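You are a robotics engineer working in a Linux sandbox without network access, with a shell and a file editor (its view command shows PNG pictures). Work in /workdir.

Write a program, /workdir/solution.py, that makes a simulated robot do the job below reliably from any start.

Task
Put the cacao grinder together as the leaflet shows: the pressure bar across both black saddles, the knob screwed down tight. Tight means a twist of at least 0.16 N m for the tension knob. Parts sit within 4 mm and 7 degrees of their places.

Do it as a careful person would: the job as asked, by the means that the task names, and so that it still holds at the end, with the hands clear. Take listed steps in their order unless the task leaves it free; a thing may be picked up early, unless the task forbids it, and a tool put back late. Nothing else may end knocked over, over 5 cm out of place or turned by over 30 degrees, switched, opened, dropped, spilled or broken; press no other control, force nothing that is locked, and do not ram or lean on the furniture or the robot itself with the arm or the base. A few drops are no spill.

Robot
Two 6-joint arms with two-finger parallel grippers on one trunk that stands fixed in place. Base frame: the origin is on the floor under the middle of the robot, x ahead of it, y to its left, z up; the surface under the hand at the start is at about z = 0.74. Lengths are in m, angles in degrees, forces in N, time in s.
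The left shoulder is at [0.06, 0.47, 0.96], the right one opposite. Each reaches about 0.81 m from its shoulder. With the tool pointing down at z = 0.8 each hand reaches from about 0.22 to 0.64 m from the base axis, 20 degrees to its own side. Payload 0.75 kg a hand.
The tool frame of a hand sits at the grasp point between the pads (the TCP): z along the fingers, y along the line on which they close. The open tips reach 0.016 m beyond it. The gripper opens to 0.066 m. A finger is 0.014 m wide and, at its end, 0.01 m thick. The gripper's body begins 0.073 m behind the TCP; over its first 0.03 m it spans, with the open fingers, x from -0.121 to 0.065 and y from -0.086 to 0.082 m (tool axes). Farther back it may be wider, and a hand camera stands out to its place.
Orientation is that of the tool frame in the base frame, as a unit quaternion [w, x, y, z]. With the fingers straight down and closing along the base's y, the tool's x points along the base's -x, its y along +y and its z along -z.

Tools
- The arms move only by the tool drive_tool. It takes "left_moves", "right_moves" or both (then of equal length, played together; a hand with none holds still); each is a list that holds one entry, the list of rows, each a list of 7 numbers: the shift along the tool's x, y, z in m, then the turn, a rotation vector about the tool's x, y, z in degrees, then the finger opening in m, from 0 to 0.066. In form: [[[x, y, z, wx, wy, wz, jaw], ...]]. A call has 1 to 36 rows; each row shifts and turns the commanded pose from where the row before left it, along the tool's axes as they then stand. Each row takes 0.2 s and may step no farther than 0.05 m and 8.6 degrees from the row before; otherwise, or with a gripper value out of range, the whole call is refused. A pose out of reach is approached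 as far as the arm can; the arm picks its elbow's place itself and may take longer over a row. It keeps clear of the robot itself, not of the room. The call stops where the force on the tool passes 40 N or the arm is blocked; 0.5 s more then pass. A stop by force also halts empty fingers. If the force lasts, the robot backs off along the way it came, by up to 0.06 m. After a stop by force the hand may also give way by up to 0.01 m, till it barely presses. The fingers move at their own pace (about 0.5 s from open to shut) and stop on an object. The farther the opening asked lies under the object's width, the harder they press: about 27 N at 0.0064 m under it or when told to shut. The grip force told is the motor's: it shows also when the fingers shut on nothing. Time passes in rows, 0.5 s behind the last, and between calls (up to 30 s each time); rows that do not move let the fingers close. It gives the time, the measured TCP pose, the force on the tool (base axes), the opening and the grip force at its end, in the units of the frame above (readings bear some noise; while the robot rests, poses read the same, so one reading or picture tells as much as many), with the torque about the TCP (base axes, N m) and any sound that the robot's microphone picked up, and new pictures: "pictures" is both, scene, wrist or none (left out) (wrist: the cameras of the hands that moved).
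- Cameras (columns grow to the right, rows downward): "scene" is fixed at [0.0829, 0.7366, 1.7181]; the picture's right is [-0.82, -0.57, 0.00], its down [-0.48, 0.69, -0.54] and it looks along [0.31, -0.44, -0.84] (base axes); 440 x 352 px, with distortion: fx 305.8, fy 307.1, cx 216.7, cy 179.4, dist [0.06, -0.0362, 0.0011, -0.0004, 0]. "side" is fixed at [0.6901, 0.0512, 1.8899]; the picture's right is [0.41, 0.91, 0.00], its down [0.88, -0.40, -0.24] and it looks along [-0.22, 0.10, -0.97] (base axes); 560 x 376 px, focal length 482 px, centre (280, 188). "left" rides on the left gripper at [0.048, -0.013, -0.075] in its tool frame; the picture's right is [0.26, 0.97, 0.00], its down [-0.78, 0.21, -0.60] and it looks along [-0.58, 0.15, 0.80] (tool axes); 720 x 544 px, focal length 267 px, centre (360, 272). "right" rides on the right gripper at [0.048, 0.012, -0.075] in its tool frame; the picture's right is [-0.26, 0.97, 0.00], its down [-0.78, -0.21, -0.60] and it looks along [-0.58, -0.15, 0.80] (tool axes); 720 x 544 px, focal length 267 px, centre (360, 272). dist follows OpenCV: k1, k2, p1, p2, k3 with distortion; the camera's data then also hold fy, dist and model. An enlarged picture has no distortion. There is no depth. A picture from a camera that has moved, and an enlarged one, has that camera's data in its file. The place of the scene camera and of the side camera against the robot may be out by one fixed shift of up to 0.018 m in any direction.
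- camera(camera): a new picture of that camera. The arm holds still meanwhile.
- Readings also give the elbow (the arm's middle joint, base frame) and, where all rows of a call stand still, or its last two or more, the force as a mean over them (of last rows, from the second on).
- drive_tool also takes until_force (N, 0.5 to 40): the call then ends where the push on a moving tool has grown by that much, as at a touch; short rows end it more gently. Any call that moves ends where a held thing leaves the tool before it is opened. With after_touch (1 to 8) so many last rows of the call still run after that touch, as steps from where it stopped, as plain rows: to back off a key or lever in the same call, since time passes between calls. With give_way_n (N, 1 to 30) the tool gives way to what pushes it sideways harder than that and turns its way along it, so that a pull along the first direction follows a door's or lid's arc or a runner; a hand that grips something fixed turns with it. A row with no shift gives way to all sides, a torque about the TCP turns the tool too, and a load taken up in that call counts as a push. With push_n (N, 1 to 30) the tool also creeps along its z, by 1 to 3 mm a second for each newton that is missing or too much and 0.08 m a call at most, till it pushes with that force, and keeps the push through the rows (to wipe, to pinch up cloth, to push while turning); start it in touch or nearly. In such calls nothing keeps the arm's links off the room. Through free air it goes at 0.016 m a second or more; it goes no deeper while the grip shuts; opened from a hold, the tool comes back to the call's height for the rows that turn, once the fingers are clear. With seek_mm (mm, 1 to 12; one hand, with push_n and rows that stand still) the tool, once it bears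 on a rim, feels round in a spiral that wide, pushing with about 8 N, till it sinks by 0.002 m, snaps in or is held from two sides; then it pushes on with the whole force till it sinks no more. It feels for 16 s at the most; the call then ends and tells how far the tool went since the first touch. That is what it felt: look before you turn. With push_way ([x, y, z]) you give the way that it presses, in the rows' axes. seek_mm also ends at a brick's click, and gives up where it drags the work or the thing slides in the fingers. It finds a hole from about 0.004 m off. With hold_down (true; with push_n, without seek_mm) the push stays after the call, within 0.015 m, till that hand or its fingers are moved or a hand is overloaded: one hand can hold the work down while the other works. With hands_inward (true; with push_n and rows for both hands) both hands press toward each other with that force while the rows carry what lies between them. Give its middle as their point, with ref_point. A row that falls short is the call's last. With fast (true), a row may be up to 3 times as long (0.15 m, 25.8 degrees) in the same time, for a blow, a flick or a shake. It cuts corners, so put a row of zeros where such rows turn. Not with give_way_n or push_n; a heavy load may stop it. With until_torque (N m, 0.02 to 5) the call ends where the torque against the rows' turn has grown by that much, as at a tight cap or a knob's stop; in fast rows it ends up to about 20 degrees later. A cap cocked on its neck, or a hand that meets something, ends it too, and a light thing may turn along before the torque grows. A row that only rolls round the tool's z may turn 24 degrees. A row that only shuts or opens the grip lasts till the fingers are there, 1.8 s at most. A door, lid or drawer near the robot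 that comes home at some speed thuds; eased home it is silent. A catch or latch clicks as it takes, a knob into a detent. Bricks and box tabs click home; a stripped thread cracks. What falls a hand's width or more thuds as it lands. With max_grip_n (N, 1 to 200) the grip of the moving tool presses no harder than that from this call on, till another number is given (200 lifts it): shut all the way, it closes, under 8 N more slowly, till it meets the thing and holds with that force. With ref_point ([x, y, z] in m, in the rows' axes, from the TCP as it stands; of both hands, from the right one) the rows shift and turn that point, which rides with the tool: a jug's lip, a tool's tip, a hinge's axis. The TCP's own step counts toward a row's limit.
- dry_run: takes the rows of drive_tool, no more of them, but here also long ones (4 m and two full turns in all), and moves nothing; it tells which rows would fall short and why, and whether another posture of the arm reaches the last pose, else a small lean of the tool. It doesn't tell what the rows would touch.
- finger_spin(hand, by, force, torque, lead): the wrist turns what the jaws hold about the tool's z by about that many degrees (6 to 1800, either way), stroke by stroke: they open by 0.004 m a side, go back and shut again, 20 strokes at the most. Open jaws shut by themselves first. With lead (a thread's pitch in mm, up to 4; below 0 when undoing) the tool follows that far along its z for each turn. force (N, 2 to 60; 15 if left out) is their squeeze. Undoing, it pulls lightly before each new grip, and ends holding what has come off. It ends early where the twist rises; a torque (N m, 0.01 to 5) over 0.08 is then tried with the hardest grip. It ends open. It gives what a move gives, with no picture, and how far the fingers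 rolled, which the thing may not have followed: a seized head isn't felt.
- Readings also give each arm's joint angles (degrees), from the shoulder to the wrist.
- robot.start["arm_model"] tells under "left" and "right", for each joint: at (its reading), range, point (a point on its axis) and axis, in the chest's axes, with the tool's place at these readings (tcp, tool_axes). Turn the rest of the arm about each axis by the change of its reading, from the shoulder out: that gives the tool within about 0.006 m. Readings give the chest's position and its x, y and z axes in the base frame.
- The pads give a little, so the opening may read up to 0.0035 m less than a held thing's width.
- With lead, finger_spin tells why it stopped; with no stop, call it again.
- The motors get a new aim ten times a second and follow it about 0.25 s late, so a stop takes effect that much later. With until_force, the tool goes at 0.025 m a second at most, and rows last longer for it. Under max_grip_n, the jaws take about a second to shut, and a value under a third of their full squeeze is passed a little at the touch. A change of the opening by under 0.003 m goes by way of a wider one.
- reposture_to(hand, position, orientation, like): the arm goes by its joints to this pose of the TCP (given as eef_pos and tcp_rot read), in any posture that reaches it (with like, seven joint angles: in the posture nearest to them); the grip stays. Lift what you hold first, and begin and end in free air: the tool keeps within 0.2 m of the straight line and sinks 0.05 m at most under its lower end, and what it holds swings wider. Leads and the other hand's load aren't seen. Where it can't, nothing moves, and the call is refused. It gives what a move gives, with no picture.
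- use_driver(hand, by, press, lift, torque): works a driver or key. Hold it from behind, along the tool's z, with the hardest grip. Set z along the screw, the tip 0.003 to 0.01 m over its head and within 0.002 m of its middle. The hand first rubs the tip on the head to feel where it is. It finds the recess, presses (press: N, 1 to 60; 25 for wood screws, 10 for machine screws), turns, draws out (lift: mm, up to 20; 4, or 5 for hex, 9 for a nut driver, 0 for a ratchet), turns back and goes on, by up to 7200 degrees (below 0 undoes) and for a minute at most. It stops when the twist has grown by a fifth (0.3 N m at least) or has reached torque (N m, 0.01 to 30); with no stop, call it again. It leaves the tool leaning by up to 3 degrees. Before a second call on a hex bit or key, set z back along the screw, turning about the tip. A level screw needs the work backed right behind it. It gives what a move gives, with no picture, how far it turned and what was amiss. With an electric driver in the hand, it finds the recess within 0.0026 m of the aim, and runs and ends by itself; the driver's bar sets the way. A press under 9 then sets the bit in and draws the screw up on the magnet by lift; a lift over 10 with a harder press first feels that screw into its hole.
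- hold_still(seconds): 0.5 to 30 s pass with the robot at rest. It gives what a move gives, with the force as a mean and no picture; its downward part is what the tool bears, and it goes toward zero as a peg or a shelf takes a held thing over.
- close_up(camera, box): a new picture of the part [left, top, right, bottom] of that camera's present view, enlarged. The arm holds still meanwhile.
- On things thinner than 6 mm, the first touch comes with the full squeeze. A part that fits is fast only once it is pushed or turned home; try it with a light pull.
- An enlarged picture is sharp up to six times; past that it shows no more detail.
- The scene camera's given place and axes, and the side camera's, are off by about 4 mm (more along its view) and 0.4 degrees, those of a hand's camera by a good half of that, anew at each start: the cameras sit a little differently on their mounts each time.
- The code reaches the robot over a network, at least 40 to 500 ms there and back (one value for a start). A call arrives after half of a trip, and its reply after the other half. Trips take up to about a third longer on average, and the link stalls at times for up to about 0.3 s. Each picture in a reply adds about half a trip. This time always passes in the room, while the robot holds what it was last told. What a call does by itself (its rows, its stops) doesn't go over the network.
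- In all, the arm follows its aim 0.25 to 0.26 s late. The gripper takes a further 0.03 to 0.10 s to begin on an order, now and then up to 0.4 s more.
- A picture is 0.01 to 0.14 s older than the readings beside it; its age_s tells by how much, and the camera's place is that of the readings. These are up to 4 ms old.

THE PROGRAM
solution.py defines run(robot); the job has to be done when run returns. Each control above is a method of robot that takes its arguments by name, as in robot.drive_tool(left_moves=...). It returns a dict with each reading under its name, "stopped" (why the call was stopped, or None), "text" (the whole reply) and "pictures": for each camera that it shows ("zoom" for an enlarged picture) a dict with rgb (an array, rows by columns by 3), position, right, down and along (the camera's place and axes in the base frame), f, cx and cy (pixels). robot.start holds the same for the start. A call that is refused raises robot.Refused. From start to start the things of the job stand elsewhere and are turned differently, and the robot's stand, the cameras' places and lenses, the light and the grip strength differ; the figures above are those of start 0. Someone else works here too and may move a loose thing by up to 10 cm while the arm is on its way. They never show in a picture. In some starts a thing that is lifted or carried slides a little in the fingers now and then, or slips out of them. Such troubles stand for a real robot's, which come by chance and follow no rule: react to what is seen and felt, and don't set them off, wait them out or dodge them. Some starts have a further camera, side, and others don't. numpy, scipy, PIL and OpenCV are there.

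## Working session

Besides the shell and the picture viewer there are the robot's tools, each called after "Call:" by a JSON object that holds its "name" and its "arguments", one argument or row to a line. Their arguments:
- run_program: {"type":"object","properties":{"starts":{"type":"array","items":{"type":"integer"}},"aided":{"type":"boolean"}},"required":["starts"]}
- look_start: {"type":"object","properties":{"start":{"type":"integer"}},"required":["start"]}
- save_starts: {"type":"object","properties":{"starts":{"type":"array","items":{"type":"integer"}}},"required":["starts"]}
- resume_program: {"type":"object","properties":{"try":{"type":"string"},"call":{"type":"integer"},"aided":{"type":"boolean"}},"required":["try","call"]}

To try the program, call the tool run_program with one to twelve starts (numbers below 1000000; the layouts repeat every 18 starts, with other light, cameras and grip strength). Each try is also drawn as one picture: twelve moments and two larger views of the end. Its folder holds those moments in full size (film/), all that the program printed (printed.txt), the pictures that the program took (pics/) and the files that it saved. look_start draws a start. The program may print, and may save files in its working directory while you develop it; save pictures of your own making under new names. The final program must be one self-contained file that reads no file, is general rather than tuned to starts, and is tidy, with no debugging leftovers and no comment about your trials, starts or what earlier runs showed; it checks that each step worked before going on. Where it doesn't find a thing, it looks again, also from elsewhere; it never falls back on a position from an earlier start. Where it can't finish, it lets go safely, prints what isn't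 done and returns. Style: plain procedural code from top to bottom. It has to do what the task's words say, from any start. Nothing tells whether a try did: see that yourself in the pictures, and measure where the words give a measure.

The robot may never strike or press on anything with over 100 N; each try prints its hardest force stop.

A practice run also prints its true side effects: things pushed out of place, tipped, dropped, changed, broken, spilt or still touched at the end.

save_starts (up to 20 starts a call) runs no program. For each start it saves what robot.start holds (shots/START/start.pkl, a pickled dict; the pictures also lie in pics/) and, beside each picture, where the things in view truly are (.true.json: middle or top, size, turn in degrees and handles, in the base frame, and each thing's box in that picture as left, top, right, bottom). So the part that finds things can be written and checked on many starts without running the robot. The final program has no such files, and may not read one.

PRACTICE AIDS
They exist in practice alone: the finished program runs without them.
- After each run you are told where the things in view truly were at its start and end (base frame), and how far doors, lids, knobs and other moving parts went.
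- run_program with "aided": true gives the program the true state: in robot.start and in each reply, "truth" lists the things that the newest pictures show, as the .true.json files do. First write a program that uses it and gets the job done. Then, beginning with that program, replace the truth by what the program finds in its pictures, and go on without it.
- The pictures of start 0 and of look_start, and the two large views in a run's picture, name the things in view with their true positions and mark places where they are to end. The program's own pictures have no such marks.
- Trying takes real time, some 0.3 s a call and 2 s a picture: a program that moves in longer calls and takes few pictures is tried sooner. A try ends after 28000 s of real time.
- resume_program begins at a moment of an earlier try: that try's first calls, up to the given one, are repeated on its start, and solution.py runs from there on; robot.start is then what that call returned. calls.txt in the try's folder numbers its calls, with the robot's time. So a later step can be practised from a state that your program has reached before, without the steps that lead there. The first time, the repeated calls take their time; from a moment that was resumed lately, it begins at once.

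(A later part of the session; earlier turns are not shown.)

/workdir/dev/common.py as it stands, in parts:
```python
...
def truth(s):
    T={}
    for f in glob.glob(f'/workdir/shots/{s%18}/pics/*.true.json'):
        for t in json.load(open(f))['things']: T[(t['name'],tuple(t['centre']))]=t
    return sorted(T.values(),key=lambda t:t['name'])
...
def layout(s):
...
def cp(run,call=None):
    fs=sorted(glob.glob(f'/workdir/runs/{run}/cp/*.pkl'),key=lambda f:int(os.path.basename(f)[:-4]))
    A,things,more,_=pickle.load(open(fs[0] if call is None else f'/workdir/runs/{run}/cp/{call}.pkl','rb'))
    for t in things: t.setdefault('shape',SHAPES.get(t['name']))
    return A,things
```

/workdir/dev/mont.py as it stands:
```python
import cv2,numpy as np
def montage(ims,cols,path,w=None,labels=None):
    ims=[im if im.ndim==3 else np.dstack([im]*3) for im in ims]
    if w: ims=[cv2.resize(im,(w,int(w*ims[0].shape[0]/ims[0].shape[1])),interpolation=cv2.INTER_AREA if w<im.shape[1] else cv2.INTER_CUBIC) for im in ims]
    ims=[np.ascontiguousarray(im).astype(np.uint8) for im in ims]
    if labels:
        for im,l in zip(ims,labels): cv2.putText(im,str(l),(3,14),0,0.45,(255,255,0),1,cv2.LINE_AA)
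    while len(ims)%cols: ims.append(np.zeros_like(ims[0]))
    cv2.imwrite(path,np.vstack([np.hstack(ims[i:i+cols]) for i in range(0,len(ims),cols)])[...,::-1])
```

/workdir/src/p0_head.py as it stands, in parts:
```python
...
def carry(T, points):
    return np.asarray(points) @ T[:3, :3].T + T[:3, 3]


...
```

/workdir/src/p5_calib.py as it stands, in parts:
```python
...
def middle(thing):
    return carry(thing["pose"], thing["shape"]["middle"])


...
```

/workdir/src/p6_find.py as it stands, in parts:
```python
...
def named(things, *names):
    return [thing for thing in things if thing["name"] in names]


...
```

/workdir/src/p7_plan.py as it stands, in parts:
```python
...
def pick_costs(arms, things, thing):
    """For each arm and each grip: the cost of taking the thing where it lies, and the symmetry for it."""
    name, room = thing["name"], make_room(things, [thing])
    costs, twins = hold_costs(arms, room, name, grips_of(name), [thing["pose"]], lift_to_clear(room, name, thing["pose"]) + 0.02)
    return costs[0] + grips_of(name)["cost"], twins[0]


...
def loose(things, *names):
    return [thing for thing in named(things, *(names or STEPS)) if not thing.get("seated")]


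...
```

```bash
cd /workdir; cat src/p4_arm.py; cat dev/harness.py
```

```text
# ---------------------------------------------------------------- the arms
# An arm's "errors" are what its readings don't tell: six joint offsets, six gives under gravity, and the shift and
# turn of its foot and of its camera's mount. "eye" is the camera's nominal pose in the tool frame.

SHOULDER = np.array([0.06, 0.47, 0.96])
UPPER_ARM, FOREARM, HAND = np.array([0.05958, 0.0, 0.30005]), 0.3, 0.19977
LOWEST = np.array([-170, -100, 20, -170, 10, -172])
HIGHEST = np.array([170, 69, 172, 170, 119, 172])
FRICTION, FRICTION_GROWTH = np.array([0.25, 0.7, 0.45, 0.25, 0.28, 0.36]), np.array([0, 0.06, 0, 0, 0, 0])
SAG, SCATTER = np.array([0, 0.18, 0.1, 0.5, 0.3, 0]), np.array([0.04, 0.1, 0.12, 0.1, 0.12, 0.1])
LOAD_SAG, SHOULDER_LIFT = np.array([0, 0.16, 0.14, 0.5, 0.25, 0.3]), 10.4
MASS_CENTRES = np.array([(0.02, 0, 0.2, 1), (0.1, 0, 0, 1), (0.25, 0, 0, 1), (0.045, 0, 0, 1), (-0.012, 0, -0.11, 1),
                         (0, 0, 0.02, 1)])
DOWN = np.diag([-1.0, 1.0, -1.0])
OPEN = 0.066
USUAL_ERRORS = np.r_[np.zeros(6), 0, -0.01, 0.1, 0.3, 0, -0.2, np.zeros(12)]
ERROR_SPREADS = np.r_[1, 1, 1, 3, 2, 2, 0.01, 0.06, 0.1, 0.3, 0.3, 0.3, [5 * MM] * 3, 0.007, 0.007, 0.001,
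                      [0.4 * MM] * 3, [0.006] * 3]


def chain(side, q):
    """The frames of the six joints, each turning about its own z, y, y, x, y, x; the tool's frame comes last."""
    steps = (frame(rot(z=-side * q[0]), SHOULDER * [1, side, 1]), turn(y=q[1]), frame(rot(y=q[2] - 90), UPPER_ARM),
             turn(x=-side * q[3]), frame(rot(y=q[4]), (FOREARM, 0, 0)), turn(x=-side * q[5]),
             frame(rot(y=90), (HAND, 0, 0)))
    return list(itertools.accumulate(steps, np.matmul))


def joint_axes(side, frames):
    return np.array([T[:3, k] * (1 if k == 1 else -side) for T, k in zip(frames, (2, 1, 1, 0, 1, 0))])


def jacobian(side, q, point):
    """How the point (m) and the tool's turn (degrees) change with each degree of each joint."""
    frames = chain(side, q)[:6]
    axes = joint_axes(side, frames)
    return np.hstack([np.radians(np.cross(axes, point - np.array(frames)[:, :3, 3])), axes]).T


def gravity_torque(arm, q):
    frames = np.array(chain(arm["side"], q))
    links, masses = np.array([1, 2, 3, 4, 6, 6]), np.array([0.8, 0.32, 0.41, 0.12, 0.62, arm["load"]])
    centres = np.einsum("mij,mj->mi", frames[links, :3], MASS_CENTRES)
    levers = centres[:, None] - frames[:6, :3, 3]
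    axes = joint_axes(arm["side"], frames)
    return -9.81 * masses @ ((axes[:, 0] * levers[..., 1] - axes[:, 1] * levers[..., 0]) * (np.arange(6) <= links[:, None]))


def foot(arm):
    return nudge(arm["errors"][12:18], SHOULDER * [1, arm["side"], 1])


def tool_pose(arm, q=None, torque=None):
    """Where the tool truly is at these readings."""
    q = arm["q"] if q is None else q
    torque = gravity_torque(arm, q) if torque is None else torque
    return foot(arm) @ chain(arm["side"], q + arm["errors"][:6] + arm["errors"][6:12] * torque)[-1]


def camera_mount(arm):
    return arm["eye"] @ nudge(arm["errors"][18:], np.zeros(3))


def solve(side, poses):
    """The true joint angles, elbow up, for each tool pose; not a number where it is out of reach."""
    R = poses[..., :3, :3]
    x, y, z = np.moveaxis(poses[..., :3, 3] - HAND * R[..., 2] - SHOULDER * [1, side, 1], -1, 0)
    heading, out, upper = np.arctan2(y, x), np.hypot(x, y), norm(UPPER_ARM)
    cosine = (upper ** 2 + out ** 2 + z ** 2 - FOREARM ** 2) / (2 * upper * np.hypot(out, z))
    rise = np.arctan2(z, out) + np.arccos(np.where(np.abs(cosine) < 1, cosine, np.nan))
    dip = -np.arctan2(z - upper * np.sin(rise), out - upper * np.cos(rise))
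    along = np.stack([np.cos(heading) * np.cos(dip), np.sin(heading) * np.cos(dip), -np.sin(dip)], -1)
    across = np.stack([-np.sin(heading), np.cos(heading), 0 * heading], -1)
    M = np.stack([along, across, np.cross(along, across)], -2) @ R
    shoulder = np.arctan2(UPPER_ARM[2], UPPER_ARM[0]) - rise
    return np.degrees(np.stack([-side * heading, shoulder, dip + np.pi / 2 - shoulder,
                                -side * np.arctan2(M[..., 1, 2], -M[..., 2, 2]), np.arccos(M[..., 0, 2].clip(-1, 1)),
                                -side * np.arctan2(M[..., 0, 1], -M[..., 0, 0])], -1))


def within_limits(q):
    bracket_at_forearm = (np.abs(q[..., 5]) > 120) & (q[..., 4] > 104)
    return ((q > LOWEST) & (q < HIGHEST)).all(-1) & ~bracket_at_forearm


def rough_joints(arm, poses):
    """The readings for each tool pose, leaving out the give."""
    return solve(arm["side"], inv(foot(arm)) @ poses) - arm["errors"][:6]


def joints_for(arm, T):
    """The readings at which the tool truly is at T, or None."""
    q = rough_joints(arm, T)
    return None if np.isnan(q).any() else q - arm["errors"][6:12] * gravity_torque(arm, q)


def read_pose(arm, reply):
    w, x, y, z = reply[arm["hand"] + "_tcp_rot"]
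    return frame(Rotation.from_quat([x, y, z, w]).as_matrix(), reply[arm["hand"] + "_eef_pos"])


def take_readings(arm, reply):
    """Keeps the opening and the joint angles, sharpened by the pose reading."""
    q = np.delete(np.array(reply[arm["hand"] + "_joint angles"], float), 2)
    read, reckoned = read_pose(arm, reply), chain(arm["side"], q)[-1]
    miss = np.r_[read[:3, 3] - reckoned[:3, 3], rotvec(read @ inv(reckoned))]
    weight = np.repeat([1 / (0.1 * MM), 1 / 0.04], 3)
    slopes = np.vstack([jacobian(arm["side"], q, read[:3, 3]) * weight[:, None], np.eye(6) / 0.035])
    arm["q"] = q + np.linalg.lstsq(slopes, np.r_[miss * weight, np.zeros(6)], rcond=None)[0]
    arm["opening"] = reply[arm["hand"] + "_gripper_width"]


def make_arm(robot, hand):
    arm = {"robot": robot, "hand": hand, "side": 1 if hand == "left" else -1, "errors": USUAL_ERRORS, "load": 0.0,
           "jaw": OPEN, "held": None, "way": np.zeros(6), "habit": np.zeros((3, 6)),
           "lens": make_view(robot.start["pictures"][hand])}
    take_readings(arm, robot.start)
    arm["eye"] = inv(read_pose(arm, robot.start)) @ arm["lens"]["pose"]
    arm["aim"], arm["command"] = arm["q"], read_pose(arm, robot.start)
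    return arm


def send(arm, aims, pace=1.0, rest=0, **options):
    """Runs the motors' aim through these joint angles. Tells whether it got through without a stop."""
    poses, last = [], arm["aim"]
    for aim in aims:
        count = 1
        while True:
            steps = [chain(arm["side"], q)[-1] for q in np.linspace(last, aim, count + 1)]
            longest = max(max(np.array(gap(a, b)) / [0.045, 8.0]) for a, b in zip(steps, steps[1:])) / pace
            if longest <= 1:
                break
            count = max(count + 1, int(count * longest))
        poses, last = poses + steps[1:], aim
    poses += [poses[-1] if poses else arm["command"]] * rest
    moves = [inv(a) @ b for a, b in zip([arm["command"]] + poses, poses)]
    rows = [[float(x) for x in (*move[:3, 3], *rotvec(move), arm["jaw"])] for move in moves]
    arm["aim"], arm["command"] = last, poses[-1]
    for first in range(0, len(rows), 36):
        arm["reply"] = arm["robot"].drive_tool(**{arm["hand"] + "_moves": [rows[first:first + 36]]}, **options)
        take_readings(arm, arm["reply"])
        if arm["reply"]["stopped"]:
            arm["stop"] = arm["reply"]["stopped"]
            sync(arm, arm["q"])
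            return False
    return True


def sync(arm, q):
    """Goes to these joint angles by an absolute order, after which the robot's commanded pose is known exactly."""
    T = chain(arm["side"], q + lead(arm, q, 0))[-1]
    x, y, z, w = Rotation.from_matrix(T[:3, :3]).as_quat().tolist()
    try:
        arm["reply"] = arm["robot"].reposture_to(hand=arm["hand"], position=T[:3, 3].tolist(), orientation=[w, x, y, z],
                                                 like=np.insert(q, 2, 0).tolist())
        take_readings(arm, arm["reply"])
        arm["aim"], arm["command"] = q + lead(arm, q, 0), T
    except arm["robot"].Refused:
        arm["aim"], arm["command"] = arm["q"], chain(arm["side"], arm["q"])[-1]
    arm["way"] = np.zeros(6)


def lead(arm, q, way):
    """How far the motors' aim must lie from q for each joint to get there, moving this way (0: at rest)."""
    torque = gravity_torque(arm, q)
    sag = SAG * torque + (LOAD_SAG * (torque - gravity_torque({**arm, "load": 0.0}, q)) if arm["load"] > 0.05 else 0)
    habit = arm["habit"][1] + np.where(way > 0, way * arm["habit"][2], -way * arm["habit"][0])
    return way * (FRICTION + FRICTION_GROWTH * np.abs(torque)) - sag + habit


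def overloaded(arm, q):
    """Whether the shoulder can only hold or lower the arm here, but not raise it."""
    return gravity_torque(arm, q)[1] > SHOULDER_LIFT


def learn(arm, before):
    """Improves the lead by how far from their aim the joints have come to rest, or have stayed stuck."""
    surprise = np.clip(arm["aim"] - arm["q"] - lead(arm, arm["q"], arm["way"]), -0.6, 0.6)
    surprise *= ((arm["q"] - before) * arm["way"] > 0.2) | (surprise * arm["way"] > 0)
    arm["habit"] = arm["habit"] + surprise * np.array([0.45 * (arm["way"] < 0), [0.15] * 6, 0.45 * (arm["way"] > 0)])


def follow(arm, path, pace=1.0, rest=0, free=True, **options):
    """Moves the joints through these readings, leading each by its friction."""
    aims, before, last = [], arm["q"], arm["q"]
    for q in path:
        arm["way"] = np.where(np.abs(q - last) > 0.05, np.sign(q - last), 0)
        aims.append(q + lead(arm, q, arm["way"]))
        before, last = last, q
    through = send(arm, aims, pace, rest, **options)
    if through and free:
        learn(arm, before)
    return through


def offset(arm, T, point):
    """The shift of this point of the tool, and the turn, that would take the tool to T."""
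    now = tool_pose(arm)
    return np.r_[carry(T, point) - carry(now, point), rotvec(T @ inv(now))]


def correct(arm, miss, point, tolerance):
    """Makes up for the miss in one go, with the joints that do it most surely; the others stay stuck in their friction."""
    slopes = jacobian(arm["side"], arm["q"], carry(tool_pose(arm), point)) / tolerance[:, None]
    best, heavy = (np.inf, np.zeros(6)), overloaded(arm, arm["q"])
    for used in itertools.product((0, 1), repeat=6):
        step = np.linalg.solve((slopes * used).T @ (slopes * used) + np.eye(6), (slopes * used).T @ (miss / tolerance))
        turning_back = np.sign(step) != arm["way"]
        scatter = used * SCATTER * (1 + 0.7 * turning_back)
        cost = norm(miss / tolerance - slopes @ step) ** 2 + norm(slopes * scatter) ** 2
        if any(used) and not (heavy and step[1] < 0) and cost < best[0]:
            best = cost, step
    step = best[1]
    way = np.sign(step.round(6))
    fresh = arm["q"] + step + lead(arm, arm["q"], way * 0.9)
    aim = np.where((way == arm["way"]) & (way != 0), arm["aim"] + step, fresh)
    arm["way"] = way
    return send(arm, np.linspace(arm["aim"], aim, 3)[1:])


def settle(arm, T, point, within=0.5 * MM, height=1.5 * MM, tries=6, yaw=0.7):
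    """Corrects by the readings until this point of the tool is where T puts it. Gives the distance left."""
    tolerance = np.array([within, within, height, 1.0, 1.0, yaw]) * 0.5
    for _ in range(tries):
        if norm(offset(arm, T, point) / tolerance) < 2.2 or not correct(arm, offset(arm, T, point), point, tolerance):
            break
    return norm(offset(arm, T, point)[:2])
"""Dev harness: logging, checkpoints. exec'd into solution's globals after src."""
import pickle,os,time,sys
np.set_printoptions(precision=2,suppress=True,linewidth=200)
LOG=open('log.txt','w'); CALLS=[0]; NOW=[0.0]; PIC=[0]; LAST={}
def log(*a): print(f'[{CALLS[0]} {NOW[0]:.0f}]',*a,file=LOG,flush=True)
class Proxy:
    def __init__(s,r): s._r=r; s.start=r.start; s.Refused=r.Refused
    def __getattr__(s,n):
        f=getattr(s._r,n)
        def g(**k):
            CALLS[0]+=1; r=f(**k); NOW[0]=r.get('t',NOW[0])
            if r.get('truth'): LAST['truth']=r['truth']
            if r.get('stopped'): log('STOPPED',n,r['stopped'])
            t=r.get('text','')
            for line in t.split('\n'):
                if 'sound' in line or 'heard' in line or 'microphone' in line: log('SOUND',line)
            return r
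        return g
def d6(T,p=None):
    p=np.zeros(3) if p is None else p
    return f'{((carry(T,p)-p)*1000).round(1)} {rotvec(T).round(1)}'
def overlay(tag,views,scenes,blockers=()):
    for v in views:
        im=v['rgb'].copy()
        for scene,col in scenes:
            P,_,_,_=seen_edges(v,scene,list(blockers)+v.get('blockers',[]),500)
            for u in project(v,P): cv2.circle(im,(int(u[0]*16),int(u[1]*16)),12,col,-1,cv2.LINE_AA,4)
        os.makedirs('ov',exist_ok=True); PIC[0]+=1; cv2.imwrite(f'ov/{CALLS[0]:03d}_{PIC[0]}_{tag}.jpg',im[...,::-1],[1,88])
def wrap(name):
    def deco(f):
        real=globals()[name]; globals()[name]=lambda *a,**k:f(real,*a,**k)
    return deco
def strip(t): return {k:v for k,v in t.items() if k not in('top',) and (k!='shape' or t['name']=='leaflet')}
def dump_case(tag,views,things,**more):
    os.makedirs('cases',exist_ok=True)
    V=[{'jpg':cv2.imencode('.png',v['rgb'])[1],**{k:v[k] for k in('pose','f','centre','tool','opening','q','torque')},'hand':v['arm']['hand']} for v in views]
    pickle.dump((V,[strip(t) for t in things],more),open(f'cases/{CALLS[0]:03d}_{tag}.pkl','wb'))
@wrap('refit')
def _(real,thing,views,things,prior,reach):
    pose,share=real(thing,views,things,prior,reach)
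    log('  refit',thing['name'],d6(pose@inv(thing['pose']),middle(thing)),round(share,2)); return pose,share
@wrap('fit_lying')
def _(real,*a):
    r=real(*a); LAST['share']=r[0]; return r
@wrap('check_lying')
def _(real,thing,views,things):
    dump_case('lying_'+thing['name'],views,things,index=[t is thing for t in things].index(True))
    T=thing['pose']; r=real(thing,views,things)
    if r is not None: log('  lying',thing['name'],d6(r@inv(T),middle(thing)),'vs flat',d6(r@inv(thing['pose']),middle(thing)),round(LAST['share'],2))
    overlay('lying_'+thing['name'],views,[([(thing['shape'],T if r is None else r)],(255,0,255))],placed(all_but(things,thing))); return r
@wrap('check_hold')
def _(real,arm,views,things):
    h=arm['hold']; dump_case('hold_'+arm['held']['name'],views,things,hold=h,index=[t is arm['held'] for t in things].index(True))
    r=real(arm,views,things); log('  hold change (tool axes)',d6(arm['hold']@inv(h),PAD),r)
    overlay('hold_'+arm['held']['name'],views,[(placed([arm['held']]),(255,0,255))]); return r
@wrap('check_carrier')
def _(real,carrier,views,things):
    T=carrier['pose']; dump_case('carrier',views,things); r=real(carrier,views,things); log('  carrier',carrier['name'],d6(carrier['pose']@inv(T),T[:3,3]+0.15*UP*(carrier['name']=='base')),r)
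    overlay('carrier',views,[(placed([carrier]+[t for t in things if t.get('seated') and t is not carrier]),(0,255,255))],placed(all_but(things))); return r
@wrap('settle')
def _(real,arm,T,point,*a,**k):
    e=lambda:((carry(tool_pose(arm),point)-carry(T,point))*1000).round(1)
    e0,c=e(),CALLS[0]; r=real(arm,T,point,*a,**k); log('  settle',e0,'->',e(),rotvec(tool_pose(arm)@inv(T)).round(1),CALLS[0]-c); return r
@wrap('move_vertically')
def _(real,arm,T,*a,**k):
    r=real(arm,T,*a,**k); log('   vert z',round(T[2,3]*1000,1),((carry(tool_pose(arm),PAD)-carry(T,PAD))*1000).round(1),'F',arm['reply'][arm['hand']+'_wrist_force'],'w',round(arm['opening']*1000,1),'lag',(arm['aim']-arm['q']).round(1)); return r
@wrap('set_jaw')
def _(real,arm,o):
    r=real(arm,o); log('  jaw',round(o*1000,1),round(arm['opening']*1000,1),arm['reply'][arm['hand']+'_gripper_force']); return r
@wrap('travel')
def _(real,arm,things,T):
    r=real(arm,things,T); log('  travel',arm['hand'],r,d6(tool_pose(arm)@inv(T),T[:3,3]),'q',arm['q'].round()); return r
@wrap('lower')
def _(real,arm,target,point):
    r=real(arm,target,point); log('  lower',(-offset(arm,above(arm,target,0),point)*[1e3,1e3,1e3,1,1,1]).round(1),'F',arm['reply'][arm['hand']+'_wrist_force']); LAST['lower']=target,point; return r
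@wrap('feel_in')
def _(real,arm):
    r=real(arm); target,point=LAST['lower']; log('  felt',(-offset(arm,above(arm,target,0),point)*[1e3,1e3,1e3,1,1,1]).round(1),'w',round(arm['opening']*1000,1)); return r
def checkpoint(arms,things,**more):
    os.makedirs('cp',exist_ok=True)
    A=[{k:v for k,v in a.items() if k not in('robot','reply','held')} for a in arms]
    pickle.dump((A,[strip(t) for t in things],more,CALLS[0]),open(f'cp/{CALLS[0]}.pkl','wb')); log('CHECKPOINT',CALLS[0],more)
def restore(robot,path):
    A,things,more,CALLS[0]=pickle.load(open(path,'rb'))
    for t in things: t.setdefault('shape',SHAPES.get(t['name']))
    for a in A: a.update(robot=robot,held=None)
    return A,things,more
def preloaded(robot):
    s=int(os.getcwd().split('start')[-1]); E,P=pickle.load(open(f'/workdir/dev/cal/{s}.pkl','rb')); X=pickle.load(open(f'/workdir/dev/cal/pre{s}.pkl','rb'))
    arms=[make_arm(robot,h) for h in('left','right')]
    for a in arms: a.update(X[0][a['hand']]); sync(a,ready_joints(a))
    things=X[1]
    for t in things: t.setdefault('shape',SHAPES.get(t['name']))
    return arms,things
def tilt(T): return round(np.degrees(np.arccos(min(1,-T[2,2]))))*(1 if T[2,0]>0 else -1)

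def true_near(thing):
    L=[t for t in LAST.get('truth',[]) if t['name'].split()[-1]==thing['name']]
    return min(([round(c*1000) for c in t['centre']]+[t.get('tilt'),t.get('yaw')] for t in L),key=lambda c:norm(np.array(c[:3])/1000-middle(thing)),default=None)
@wrap('carry_out')
def _(real,p,arms,things):
    x=p['thing']; log('PLAN',x['name'],p['arm']['hand'],round(p['cost'],1),'final' if p['final'] else 'relay','tilt',tilt(p['from']@p['grip']),tilt(p['to']@p['grip']),'w',round(p['width']*1000),'from',(middle(x)*1000).round(),'to',(carry(p['to'],x['shape']['middle'])*1000).round(),'cpu',round(time.process_time()))
    r=real(p,arms,things); log('DONE' if r is None else 'TROUBLE',x['name'],r or '','seated' if x.get('seated') else '',true_near(x) or ''); return r
@wrap('pick_up')
def _(real,p,things):
    r=real(p,things); log(' pick',r); return r
@wrap('bring_over')
def _(real,p,things):
    r=real(p,things); log(' over',r); return r
@wrap('lay_down')
def _(real,*a):
    log('LAY DOWN'); return real(*a)
@wrap('is_seated')
def _(real,arms,things,x,goal,views):
    r=real(arms,things,x,goal,views); v=LAST['view']; log(' is_seated',r); dump_case('seated_'+x['name'],[v],things,index=[t is x for t in things].index(True)); overlay('seated_'+x['name'],[v],[(placed([x]),(255,0,255))],placed(all_but(things,x))); return r
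@wrap('enlarged')
def _(real,*a):
    LAST['view']=real(*a); return LAST['view']
@wrap('look_at')
def _(real,arms,things,point,radius,earlier=()):
    r=real(arms,things,point,radius,earlier); log('  look_at',(point*1000).round(),round(radius*1000),len(r))
    if r: dump_case('look',r,things,point=point,radius=radius,tone=[(a['grey'],a['vivid']) for a in arms])
    return r
@wrap('inspect')
def _(real,arms,things,spot,names):
    n=len(things); real(arms,things,spot,names); log('INSPECT',(spot*1000).round(),names,'->',[(t['name'],(middle(t)*1000).round(),round(t['share'],2)) for t in things[n:]])
@wrap('find_parts')
def _(real,wide,views,things):
    n=len(things); real(wide,views,things); log('FOUND',[f"{t['name'][:4]} {(middle(t)[:2]*1000).round().astype(int)} {t.get('share',0):.2f}" for t in things[n:]],'missing',missing(things))
@wrap('find_big_again')
def _(real,arms,things,thing):
    T=thing['pose']; r=real(arms,things,thing); log('BIG AGAIN',thing['name'],r,d6(thing['pose']@inv(T),T[:3,3])); return r
@wrap('pull_base')
def _(real,arms,things,tool,way):
    log('PULL',way*1000,tilt(tool)); f=globals()['follow']
    def spy(arm,path,pace=1,*a,**k):
        r=f(arm,path,pace,*a,**k)
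        if pace==0.1: log('  pulled',r,d6(tool_pose(arm)@inv(tool),tool[:3,3]),arm['reply']['left_wrist_force'])
        return r
    globals()['follow']=spy; real(arms,things,tool,way); globals()['follow']=f
@wrap('survey')
def _(real,arms,*a):
    w,s=real(arms,*a); os.makedirs('cases',exist_ok=True)
    pickle.dump(([{'jpg':cv2.imencode('.jpg',v['rgb'],[1,97])[1],**{k:v[k] for k in('f','centre','opening','q','torque')},'hand':v['arm']['hand']} for v in w+s],{a['hand']:a['eye'] for a in arms}),open(f'cases/{CALLS[0]:03d}_survey.pkl','wb')); log('SURVEY'); return w,s


@wrap('stroke')
def _(real,arm,shaft,tool,start,end,*a,**k):
    r=real(arm,shaft,tool,start,end,*a,**k); log('  stroke',round(start),round(end),r,'T',arm['reply'][arm['hand']+'_torque'],'F',arm['reply'][arm['hand']+'_wrist_force'],'q6',round(arm['q'][5]),'at',(carry(inv(shaft)@tool_pose(arm),[0,0,0.008])*1000).round(1),'tilt',tilt(tool)); return r
@wrap('turn_knob')
def _(real,arm,shaft,tool,span,idle):
    log(' knob truly',true_near({'name':'knob','shape':SHAPES['knob'],'pose':tool})); r=real(arm,shaft,tool,span,idle); log(' tight',r,idle); return r
@wrap('screw_down')
def _(real,p,things):
    r=real(p,things); log('SCREW',r,d6(inv(named(things,'base')[0]['pose'])@p['thing']['pose'])); return r

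@wrap('board_end')
def _(real,*a):
    r=real(*a); log('board end',round(r*1000)); return r
@wrap('map_big_things')
def _(real,arms,*a):
    things,S=real(arms,*a); log('BIG',[(t['name'],(t['pose'][:2,3]*1000).round(),sum(s['thing'] is t and s['miss']<8 for s in S),sum(s['thing'] is t for s in S)) for t in things]); return things,S
def traced(name):
    @wrap(name)
    def _(real,*a):
        try: return real(*a)
        except Exception:
            import traceback; log('EXCEPTION',traceback.format_exc()); raise
for _n in('first_look','make_way','assemble'): traced(_n)
@wrap('fit_part')
def _(real,arms,things,name):
    checkpoint(arms,things,step=len(STEPS)-len(open_steps(things))); r=real(arms,things,name)
    if not r: log('GAVE UP',name)
    return r
@wrap('make_way')
def _(real,arms,things):
    checkpoint(arms,things,step=-1); return real(arms,things)

MOVES=open('moves.pkl','wb')
@wrap('send')
def _(real,arm,aims,pace=1.0,rest=0,**k):
    before=arm['q']; r=real(arm,aims,pace,rest,**k)
    if len(aims) and r:
        import inspect as I; pickle.dump(dict(call=CALLS[0],hand=arm['hand'],before=before,q=arm['q'],aim=arm['aim'],prev=aims[-2] if len(aims)>1 else None,way=arm['way'],load=arm['load'],pace=pace,torque=gravity_torque(arm,arm['q']),bare=gravity_torque({**arm,'load':0.0},arm['q']),lead=lead(arm,arm['q'],arm['way']),stack=[f.function for f in I.stack(0)[1:9] if f.function not in('_','<lambda>')]),MOVES); MOVES.flush()
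    return r
```

```bash
cd /workdir; cat src/p6_find.py
```

```text
# ---------------------------------------------------------------- finding the things

CELL = 3 * MM
GRID = np.stack(np.meshgrid(np.arange(0.2, 0.85, CELL), np.arange(-0.5, 0.95, CELL), indexing="ij"), -1)
TONES = np.float32([[1 / 3, -0.5, 1], [1 / 3, 1, 0], [1 / 3, -0.5, -1]])
# The ways in which each kind of thing can lie: its tilt (a rotation vector), and after how many degrees about
# the vertical it looks the same again.
RESTS = {
    "ring": [((0, 0, 0), 1), ((40, 0, 0), 360)],
    "seat": [((0, 0, 0), 1), ((40, 0, 0), 360)],
    "spring": [((0, 0, 0), 1), ((90, 0, 0), 180)],
    "knob": [((0, 0, 0), 72), ((180, 0, 0), 72), ((60, 0, 0), 360)],
    "runner": [((0, 90, 0), 180), ((25, 0, 0), 360)],
    "saddle": [((0, 0, 0), 180), ((180, 0, 0), 180), ((90, 0, 0), 360), ((0, 18, 0), 360), ((0, 90, 0), 360)],
    "scraper": [((85, 0, 0), 360), ((0, 0, 0), 180), ((180, 0, 0), 180), ((0, 88, 0), 360), ((97, 0, 0), 360)],
    "bar": [((0, 0, 0), 180), ((90, 0, 0), 180)],
    "cradle": [((0, 0, 0), 180)], "drum": [((0, 0, 0), 1)], "base": [((0, 0, 0), 90)],
    "holder": [((0, 0, 0), 180)], "rest": [((0, 0, 0), 180)],
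}


def make_thing(name, pose):
    return {"name": name, "shape": SHAPES[name], "pose": pose}


def named(things, *names):
    return [thing for thing in things if thing["name"] in names]


def forget_pictures(views, keep=6):
    """Frees the working copies of the pictures when they pile up."""
    if sum(bool(view["blurred"]) for view in views) > keep:
        for view in views:
            view["blurred"].clear()


def surface_at(board, points):
    local = carry(inv(board["pose"]), points)
    return np.where((np.abs(local[..., :2]) < board["shape"]["corners"].max(0)[:2]).all(-1), BOARD_TOP, TABLE)


def resting(shape, R, spot, surface):
    """The pose in which the shape, turned by R, lies on the surface with its middle over the spot."""
    centre = R @ shape["middle"]
    return frame(R, (spot[0] - centre[0], spot[1] - centre[1], surface - (shape["corners"] @ R[2]).min()))


def upright(T, height):
    return frame(swing(T[:3, 2], UP) @ T[:3, :3], (*T[:2, 3], height))


def shows(view, points, things=()):
    """Which points lie in the picture with nothing known in front of them."""
    flat, eye = points.reshape(-1, 3), view["pose"][:3, 3]
    good = in_picture(view, project(view, flat)) & ((flat - eye) @ view["pose"][:3, 2] > 0.02)
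    for shape, T in in_the_way(view["blockers"] + placed(things), eye, flat[good]):
        good[good] = first_hit(shape, T, eye, flat[good] - eye) > 1
    return good.reshape(points.shape[:-1])


def tones(view, pixels):
    """Brightness, greenness and warmth at these pixels; the table has (0, 0, 0) and the board a greenness of 1."""
    return (sample(blurred(view, 0.8), pixels) @ TONES - view["arm"]["grey"]) / view["arm"]["vivid"]


def from_above(view, height, things=()):
    """The picture's tones laid out at this height, and where they are valid."""
    points = np.dstack([GRID, np.broadcast_to(height, GRID.shape[:2])])
    sight = view["pose"][:3, 3] - points
    valid = (unit(sight)[..., 2] > 0.5) & (norm(sight, axis=-1) < 0.6)
    valid[valid] = shows(view, points[valid], things)
    return tones(view, project(view, points)), cv2.erode(np.uint8(valid), np.ones((3, 3))) > 0


def smooth(image, sigma):
    return cv2.GaussianBlur(np.float32(image), (0, 0), sigma / CELL)


def mean_from_above(views, height, things=()):
    """The views' average tones from above, and how many views went into it."""
    total, count = 0, 0
    for view in views:
        image, valid = from_above(view, height, things)
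        total, count = total + image * valid[..., None], count + valid
    return total / np.maximum(count, 1)[..., None], count


def balance_colours(arm, views):
    """Keeps how the two big surfaces, the grey table and the green board, look to this arm's camera."""
    arm["grey"], arm["vivid"] = 0, 1
    seen = np.vstack([image[valid & (GRID[..., 0] > 0.3)] for image, valid in (from_above(view, TABLE) for view in views)])
    green = seen[:, 1] > np.mean(np.percentile(seen[:, 1], [25, 92]))
    arm["grey"] = np.median(seen[~green], axis=0)
    arm["vivid"] = np.r_[1, [np.median(seen[green, 1]) - arm["grey"][1]] * 2]


def rough_spots(views):
    """Where the base, the drum and the cradle about are, told by their colours."""
    image, count = mean_from_above(views, BOARD_TOP + 0.05)
    light, green, warm = np.moveaxis(image, -1, 0)
    near = smooth(green > 0.5, 0.08) > 0.15
    ways = np.radians(np.arange(0, 360, 15))
    around = [np.roll(smooth(light, 0.006), (round(0.088 / CELL * np.cos(a)), round(0.088 / CELL * np.sin(a))), (0, 1))
              for a in ways]
    spots = {}
    for name, score in (("cradle", smooth(-warm, 0.03)), ("base", np.percentile(around, 25, axis=0) - smooth(light, 0.025)),
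                        ("drum", smooth(np.minimum(-light, 0.5) - 0.5 * np.abs(green), 0.04))):
        free = near & (GRID[..., 0] > 0.36) & (count > 0)
        for spot in spots.values():
            free &= norm(GRID - spot, axis=-1) > 0.15
        spots[name] = GRID[free][score[free].argmax()]
    return spots


def find_board(views, things):
    image, count = mean_from_above(views, BOARD_TOP, things)
    green = cv2.morphologyEx(np.uint8(image[..., 1] > 0.5), cv2.MORPH_OPEN, np.ones((4, 4)))
    for thing in things:
        green |= norm(GRID - thing["pose"][:2, 3], axis=-1) < 0.04
    _, labels, stats, _ = cv2.connectedComponentsWithStats(cv2.morphologyEx(green, cv2.MORPH_CLOSE, np.ones((15, 15))))
    (x, y), sides, angle = cv2.minAreaRect(np.float32(GRID[labels == 1 + stats[1:, 4].argmax()]))
    board = make_thing("board", frame(rot(z=angle + 90 * (sides[0] < sides[1])), (x, y, BOARD_TOP)))
    board["pose"] = fit(views, placed([board]), spread((20, 20, 0.01), (0.001, 0.001, 3)), 0.012, placed(things))[0] @ board["pose"]
    return board


def map_big_things(arms, wide, sharp):
    """Finds the base, the drum, the cradle and the board, and calibrates the arms on them."""
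    things = []
    for name, spot in rough_spots(wide).items():
        poses = [frame(rot(z=yaw), (*spot, BOARD_TOP)) for yaw in np.arange(0, RESTS[name][0][1], 10)]
        views = clear_views(wide, np.r_[spot, BOARD_TOP + 0.05], 0.07, [], 4)
        things.append(make_thing(name, max(poses, key=lambda T: sum(
            score for view in views for score, _ in slide_search(view, [(SHAPES[name], T)], 0.07)))))
    for reach, views in ((0.07, wide), (0.03, wide), (0.008, wide), (0.006, sharp), (0.003, sharp)):
        if len(things) == 3 and views is sharp:
            things.append(find_board(wide, things))
        sightings = []
        for view in views:
            sightings += filter(None, (sighting(view, thing, things, reach) for thing in things))
            view["blurred"].clear()
        calibrate(arms, things, sightings)
        for view in wide + sharp:
            place_view(view)
    for thing in things:
        thing["pose"] = upright(thing["pose"], BOARD_TOP)
    return things, sightings


def stand_out(views, board, things):
    """How clearly each place on the table differs from the bare surface in all the views that show it."""
    height = surface_at(board, np.dstack([GRID, GRID[..., 0]]))
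    total, count = 0.3 * np.log(0.1), 0.3
    for view in views:
        image, valid = from_above(view, height + 2 * MM, things + [board])
        for surface in (height == TABLE, height == BOARD_TOP):
            usual = np.median(image[surface & valid], axis=0) if (surface & valid).sum() > 300 else None
            valid &= ~surface | (usual is not None)
            image[surface] -= 0 if usual is None else usual
        bare = valid * np.exp(-norm(image / [0.6, 0.4, 0.6], axis=-1) ** 2)
        image -= smooth(image * bare[..., None], 0.025) / (smooth(bare, 0.025)[..., None] + 0.02)
        fine = image[..., 0] - smooth(image[..., 0], 0.004)
        odd = np.hypot(norm(image / [1.2, 1.2, 2.5], axis=-1), np.sqrt(smooth(fine ** 2 * valid, 0.003)) / 0.3)
        total, count = total + valid * np.log(np.minimum(odd, 1) + 0.05), count + valid
    return np.exp(total / count), height


def clear_views(views, point, radius, things, count):
    """The sharpest views, from different places, in which the surroundings of the point are not hidden."""
    around = point + radius * np.array([(0, 0, 0), (1, 0, 0), (-1, 0, 0), (0, 1, 0), (0, -1, 0), (0, 0, 0.7)])
    worth = []
    for view in views:
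        sight = view["pose"][:3, 3] - point
        sharpness = min(view["f"] / norm(sight), 5000) ** 0.5
        worth.append(shows(view, around, things).mean() ** 2 * sharpness * np.clip(unit(sight)[2] + 0.2, 0, 1))
    chosen = []
    for i in np.argsort(worth)[::-1]:
        if worth[i] > 0.3 * max(worth) and all(gap(views[i]["pose"], other["pose"])[0] > 0.02 for other in chosen):
            chosen.append(views[i])
    return chosen[:count]


def look_of(thing, views, others):
    """The middle tones of what the views show where the thing should be, and how much its brightness changes in 1.2 mm."""
    found = [np.zeros((1, 4))]
    for view in views:
        outline, eye = project(view, carry(thing["pose"], thing["shape"]["corners"])), view["pose"][:3, 3]
        pixels = np.stack(np.meshgrid(*np.linspace(outline.min(0), outline.max(0), 24).T), -1).reshape(-1, 2)
        rays = pixel_rays(view, pixels)
        depth = first_hit(thing["shape"], thing["pose"], eye, rays)
        on = np.flatnonzero(depth < 9)
        on = on[shows(view, eye + rays[on] * depth[on, None], others)]
        steps = np.array([(0, 0), (1, 0), (0, 1), (-1, 0), (0, -1)]) * 1.2 * MM * view["f"] / norm(middle(thing) - eye)
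        seen = tones(view, pixels + steps[:, None])[:, on]
        found.append(np.column_stack([seen[0], np.abs(seen[1:] - seen[0])[..., 0].mean(0)]))
    return np.median(np.vstack(found), axis=0)


def stone_blackened(view, point):
    """The view with the speckled stone near the point painted black, which leaves only its outline."""
    zoom = min(1, 1.6 * norm(point - view["pose"][:3, 3]) / (view["f"] * MM))
    light = cv2.resize(blurred(view, 0.8).mean(2), None, fx=zoom, fy=zoom, interpolation=cv2.INTER_AREA)
    per_mm = zoom * view["f"] * MM / norm(point - view["pose"][:3, 3])
    gx, gy = cv2.Sobel(light, -1, 1, 0) * per_mm / 8, cv2.Sobel(light, -1, 0, 1) * per_mm / 8
    xx, xy, yy = (cv2.GaussianBlur(product, (0, 0), 1.3 * per_mm) for product in (gx * gx, gx * gy, gy * gy))
    speckled = np.uint8((xx + yy) / 2 - np.hypot((xx - yy) / 2, xy) > 0.04 ** 2)
    for way, size in ((cv2.MORPH_CLOSE, 3), (cv2.MORPH_OPEN, 8), (cv2.MORPH_ERODE, 2)):
        speckled = cv2.morphologyEx(speckled, way, cv2.getStructuringElement(cv2.MORPH_ELLIPSE, (int(size * per_mm) | 1,) * 2))
    speckled = cv2.resize(255 * speckled, view["rgb"].shape[1::-1]) > 127
    return {**view, "rgb": view["rgb"] * ~speckled[..., None], "blurred": {}}


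def lying_prior():
    """What is known of a pose from its lying on the table, where it may lean on something."""
    return spread((10, 10, 4), (6, 6, 20))


def laid_flat(shape, T, board):
    """The pose close to T in which the shape lies flat on the board or the table; None if there is none."""
    faces = ConvexHull(shape["corners"]).equations[:, :3] @ T[:3, :3].T
    R, centre = swing(faces[faces[:, 2].argmin()], -UP) @ T[:3, :3], carry(T, shape["middle"])
    flat = resting(shape, R, centre, surface_at(board, centre))
    return flat if abs(carry(flat, shape["middle"])[2] - centre[2]) < 6 * MM and gap(flat, T)[1] < 15 else None


def fit_lying(shape, T, views, board, blockers, reach):
    """The share of edges found and the pose in which a loose thing is seen; it lies flat unless it clearly doesn't."""
    results = []
    for pose, prior, bonus in ((T, lying_prior(), 0), (None, spread((8, 8, 1), (0.5, 0.5, 15)), 0.07)):
        pose = laid_flat(shape, results[0][2], board) if pose is None else pose
        if pose is not None:
            slides = [np.eye(4)] + [slide for _, slide in slide_search(views[0], [(shape, pose)], 2 * reach, blockers)]
            for slide in slides:
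                motion, share, _ = fit(views, [(shape, pose)], prior, reach, blockers, slide)
                results.append((share + bonus, share, motion @ pose))
            results.sort(key=lambda result: -result[0])
    return results[0][1:]


def put_at(thing, T, board):
    """Sets the thing's pose, exactly on its surface if it lies on one."""
    flat = laid_flat(thing["shape"], T, board)
    askew = 10 if thing["name"] == "runner" else 4.5
    thing["pose"] = flat if flat is not None and gap(flat, T)[1] < askew else T


def identify(name, spot, reach, views, board, others):
    """The pose in which a thing of this kind near the spot best fits the views, and its share of edges found."""
    shape, blockers, guesses = SHAPES[name], placed(others), []
    views = clear_views(views, spot + UP * 0.01, 0.6 * shape["reach"], others, 3)
    if not views:
        return 0.0, None
    eye, plain = views[0]["pose"][:3, 3], [stone_blackened(view, spot) if name == "runner" else view for view in views]
    for tilt, period in RESTS[name]:
        for yaw in np.arange(0, period, 15 if shape["reach"] < 0.05 else 10):
            R = rot(z=yaw) @ rot(*tilt)
            T = resting(shape, R, spot, spot[2])
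            for score, slide in slide_search(plain[0], [(shape, T)], reach, blockers, 2):
                sight = carry(slide @ T, shape["middle"]) - eye
                for surface in (BOARD_TOP, TABLE):
                    height = carry(T, shape["middle"])[2] + surface - spot[2]
                    at = eye + sight * (height - eye[2]) / sight[2]
                    if surface in surface_at(board, at + 0.012 * np.array([(1, 1, 0), (-1, -1, 0), (1, -1, 0), (-1, 1, 0)])):
                        guesses.append((score, resting(shape, R, at, surface)))
    guesses = [(score + sum(found[0] for view in plain[1:] for found in slide_search(view, [(shape, T)], 4 * MM, blockers)), T)
               for score, T in sorted(guesses, key=lambda guess: -guess[0])[:16]]
    results = [(0.0, None)]
    for _, T in sorted(guesses, key=lambda guess: -guess[0])[:4]:
        motion, share, _ = fit(views, [(shape, T)], lying_prior(), 6 * MM, blockers, most=150)
        results.append((share, motion @ T))
    share, T = max(results, key=lambda result: result[0])
    return fit_lying(shape, T, views, board, blockers, 3 * MM) if share > 0.2 else (share, T)


# Lowest and highest brightness, greenness and warmth of each kind of loose thing, and how many there are.
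LOOKS = {
    "holder": ((-0.5, -0.4, 2), (0.6, 0.9, 4.4), 1), "rest": ((-0.5, -0.4, 2), (0.6, 0.9, 4.4), 1),
    "scraper": ((-1.2, -3, 3.5), (0.5, -0.9, 10), 2), "seat": ((-1.2, 1.1, 3.5), (0.6, 3.5, 11), 2),
    "bar": ((-0.1, -0.6, -1.4), (1.5, 0.5, 0.9), 1), "ring": ((0.1, -0.5, -1.2), (1.5, 0.6, 1), 1),
    "knob": ((-2, -0.5, -1.2), (-0.25, 0.4, 0.5), 1), "saddle": ((-2, -0.5, -1.2), (-0.2, 0.4, 0.5), 2),
    "runner": ((-1, -0.4, -0.7), (0.15, 0.35, 0.7), 2), "spring": ((-0.9, -0.3, -0.7), (0.3, 0.6, 0.7), 1),
}
GRAINY = {"runner": 0.25, "spring": 0.15}  # stone and coils look grainy, and show fewer of their edges by this share


def find_leaflet(odd, board):
    """The leaflet as an obstacle: the biggest patch behind the board, leaning away from the robot."""
    far = board["pose"][0, 3] + board["shape"]["corners"][:, 1].max()
    patch = np.uint8((odd > 0.15) & (GRID[..., 0] > far + 0.02))
    patch = cv2.morphologyEx(cv2.morphologyEx(patch, cv2.MORPH_CLOSE, np.ones((3, 3))), cv2.MORPH_OPEN, np.ones((13, 13)))
    count, labels, stats, _ = cv2.connectedComponentsWithStats(patch)
    if count < 2:
        return []
    outline = cv2.convexHull(np.float32(GRID[labels == 1 + stats[1:, 4].argmax()]))[:, 0]
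    corners = [(x + lean, y, TABLE + height) for x, y in outline for lean, height in ((0, 0), (0.075, 0.27))]
    return [{"name": "leaflet", "shape": model(hull(np.array(corners) / MM)), "pose": np.eye(4)}]


def promising_spots(odd, height, board, things):
    """The middles of the patches that stand out, clearest first, apart from what is known."""
    odd = smooth(cv2.morphologyEx(np.float32(odd), cv2.MORPH_OPEN, np.ones((3, 3))), 0.006)
    front = board["pose"][0, 3] - board["shape"]["corners"][:, 1].max()
    peaks = (odd >= cv2.dilate(odd, np.ones((7, 7)))) & (odd > 0.16) & (GRID[..., 0] > front - 0.015)
    spots = np.column_stack([GRID[peaks], height[peaks]])[np.argsort(-odd[peaks])]
    return [spot for spot in spots if not covered(spot, things)]


def covered(spot, things, margin=4 * MM):
    return any(cv2.pointPolygonTest(cv2.convexHull(np.float32(carry(T, shape["corners"])[:, :2])),
                                    spot[:2].tolist(), True) > -margin for shape, T in placed(things))


def kinds_by_colour(spot, views, things):
    """The kinds whose colour shows around the spot."""
    patch = spot + 3 * MM * np.array([[(x, y, 1) for x in range(-3, 4) for y in range(-3, 4)]])
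    seen = [tones(view, project(view, patch))[0] for view in clear_views(views, spot + UP * 0.005, 0.01, things, 3)]
    seen = np.vstack(seen) if seen else np.full((1, 3), np.inf)
    return [name for name, (low, high, _) in LOOKS.items()
            if ((seen + 0.15 > low) & (seen - 0.15 < high)).all(1).mean() > 0.08]


def try_kind(name, spot, views, board, things):
    """The thing of this kind that lies at the spot, if one fits there in shape and colour; else None."""
    share, T = identify(name, spot, 0.006 + SHAPES[name]["reach"], views, board, things)
    thing = {**make_thing(name, T), "share": share}
    if share < min(enough(thing), 0.38):
        return None
    put_at(thing, T, board)
    look = look_of(thing, clear_views(views, middle(thing), 0.6 * thing["shape"]["reach"], things, 3), things)
    if name in GRAINY and look[3] < 0.06 or not (LOOKS[name][0] < look[:3]).all() or not (look[:3] < LOOKS[name][1]).all():
        return None
    return thing if covered(spot, [thing], 0.012) else None


def missing(things):
    return [name for name, (_, _, count) in LOOKS.items() if len(named(things, name)) < count]


def find_parts(wide, views, things):
    """Adds the missing things that the views show to the list: sure finds at once, then the best of the rest."""
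    board = named(things, "board")[0]

    def others():
        return [thing for thing in things if thing is not board]

    def accept(thing):
        if thing["name"] in missing(things) and not any(overlap(thing, other) for other in others()):
            things.append(thing)

    for kinds in (set(LOOKS) - {"spring"}, set(LOOKS)):
        odd, height = stand_out(wide, board, others())
        if not named(things, "leaflet"):
            things += find_leaflet(odd, board)
        doubtful = []
        for spot in promising_spots(odd, height, board, others())[:40]:
            if kinds & set(missing(things)) and not covered(spot, others()):
                names = [name for name in kinds_by_colour(spot, views, others()) if name in kinds & set(missing(things))]
                found = sorted(filter(None, (try_kind(name, spot, views, board, others()) for name in names)), key=doubt)
                if found and doubt(found[0]) < 0.4:
                    accept(found[0])
                doubtful += found
                forget_pictures(views, 8)
        for thing in sorted(doubtful, key=doubt):
            accept(thing)


def doubt(thing):
    """The share of a thing's edges that were not found, allowing for the kinds that show fewer."""
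    return 1 - thing["share"] - GRAINY.get(thing["name"], 0)


def enough(thing):
    """The share of its edges that must be found for a thing to count as seen."""
    return {"runner": 0.25, "spring": 0.3, "bar": 0.34}.get(thing["name"], 0.42)


def overlap(thing, other):
    """Whether the two take up the same room, by a good part of the smaller one."""
    small, big = sorted((thing, other), key=lambda one: one["shape"]["reach"])
    points = carry(inv(big["pose"]) @ small["pose"], (small["shape"]["corners"] + small["shape"]["middle"]) / 2)
    planes = ConvexHull(big["shape"]["corners"]).equations
    return ((points @ planes[:, :3].T + planes[:, 3]).max(1) < 0).mean() > 0.3


def face_front(base, views, things):
    """Turns the base's frame so that the side with the red button is its front."""
    patch = MM * np.array([(x, -101, z) for x in range(30, 62, 3) for z in range(20, 60, 3)])
    redness = []
    for T in (base["pose"] @ turn(z=yaw) for yaw in (0, 90, 180, 270)):
        points = carry(T, patch)
        seen = [tones(view, project(view, points)[None])[0, shows(view, points, things)] for view in views]
        redness.append((sum(((found[:, 2] > 2.5) & (found[:, 1] < -0.6)).sum() for found in seen), T))
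    base["pose"] = max(redness, key=lambda pair: pair[0])[1]
```

```bash
cd /workdir; cat > dev/g9.py <<'E'
from common import *
import common
arms,things=cp('036_start1')
s=[t for t in loose(things,'seat') if middle(t)[0]>0.6][0]
print(middle(s), s['pose'])
for t in things: 
    c=carry(t['pose'],t['shape']['corners']); print(t['name'],c.min(0).round(3),c.max(0).round(3))
for drop in ([],['leaflet'],['base'],['leaflet','base'],['board']):
    th=[t for t in things if t['name'] not in drop or t['name']=='board']
    print(drop,pick_costs(arms,th,s)[0].min())
a2,t2=layout(1)
s2=[t for t in loose(t2,'seat') if middle(t)[0]>0.6][0]; print(middle(s2))
for t in named(t2,'leaflet','base','board'):
    c=carry(t['pose'],t['shape']['corners']); print(t['name'],c.min(0).round(3),c.max(0).round(3))
print([t for t in truth(1) if 'leaf' in t['name']])
E
cd dev; python g9.py
```

```text
[0.681 0.154 0.744] [[ 0.87   0.493  0.     0.681]
 [-0.493  0.87  -0.     0.154]
 [-0.    -0.     1.     0.74 ]
 [ 0.     0.     0.     1.   ]]
cradle [ 0.466 -0.133  0.754] [0.638 0.024 0.813]
base [0.424 0.062 0.759] [0.625 0.263 0.962]
drum [0.456 0.371 0.754] [0.646 0.561 0.826]
board [ 0.29  -0.262  0.74 ] [0.678 0.589 0.754]
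leaflet [ 0.71  -0.059  0.74 ] [0.923 0.43  1.01 ]
holder [ 0.518 -0.226  0.754] [ 0.597 -0.174  0.794]
rest [0.352 0.397 0.754] [0.405 0.538 0.763]
scraper [ 0.487 -0.304  0.739] [ 0.572 -0.246  0.765]
seat [0.668 0.141 0.74 ] [0.694 0.166 0.748]
runner [0.322 0.278 0.754] [0.375 0.335 0.805]
knob [0.3   0.205 0.754] [0.338 0.242 0.779]
seat [0.647 0.227 0.754] [0.673 0.253 0.762]
scraper [ 0.656 -0.135  0.74 ] [ 0.69  -0.092  0.818]
ring [0.304 0.136 0.754] [0.336 0.168 0.762]
saddle [ 0.414 -0.052  0.754] [0.432 0.002 0.792]
saddle [ 0.305 -0.147  0.754] [ 0.331 -0.092  0.792]
spring [0.308 0.101 0.754] [0.326 0.119 0.774]
runner [0.294 0.396 0.754] [0.349 0.456 0.805]
bar [ 0.347 -0.171  0.754] [ 0.373 -0.034  0.764]
[] inf
['leaflet'] inf
['base'] inf
['leaflet', 'base'] inf
['board'] inf
[0.681 0.154 0.744]
base [0.424 0.062 0.754] [0.625 0.264 0.957]
board [ 0.291 -0.261  0.74 ] [0.678 0.59  0.754]
leaflet [ 0.71  -0.059  0.74 ] [0.923 0.427 1.01 ]
[]
```

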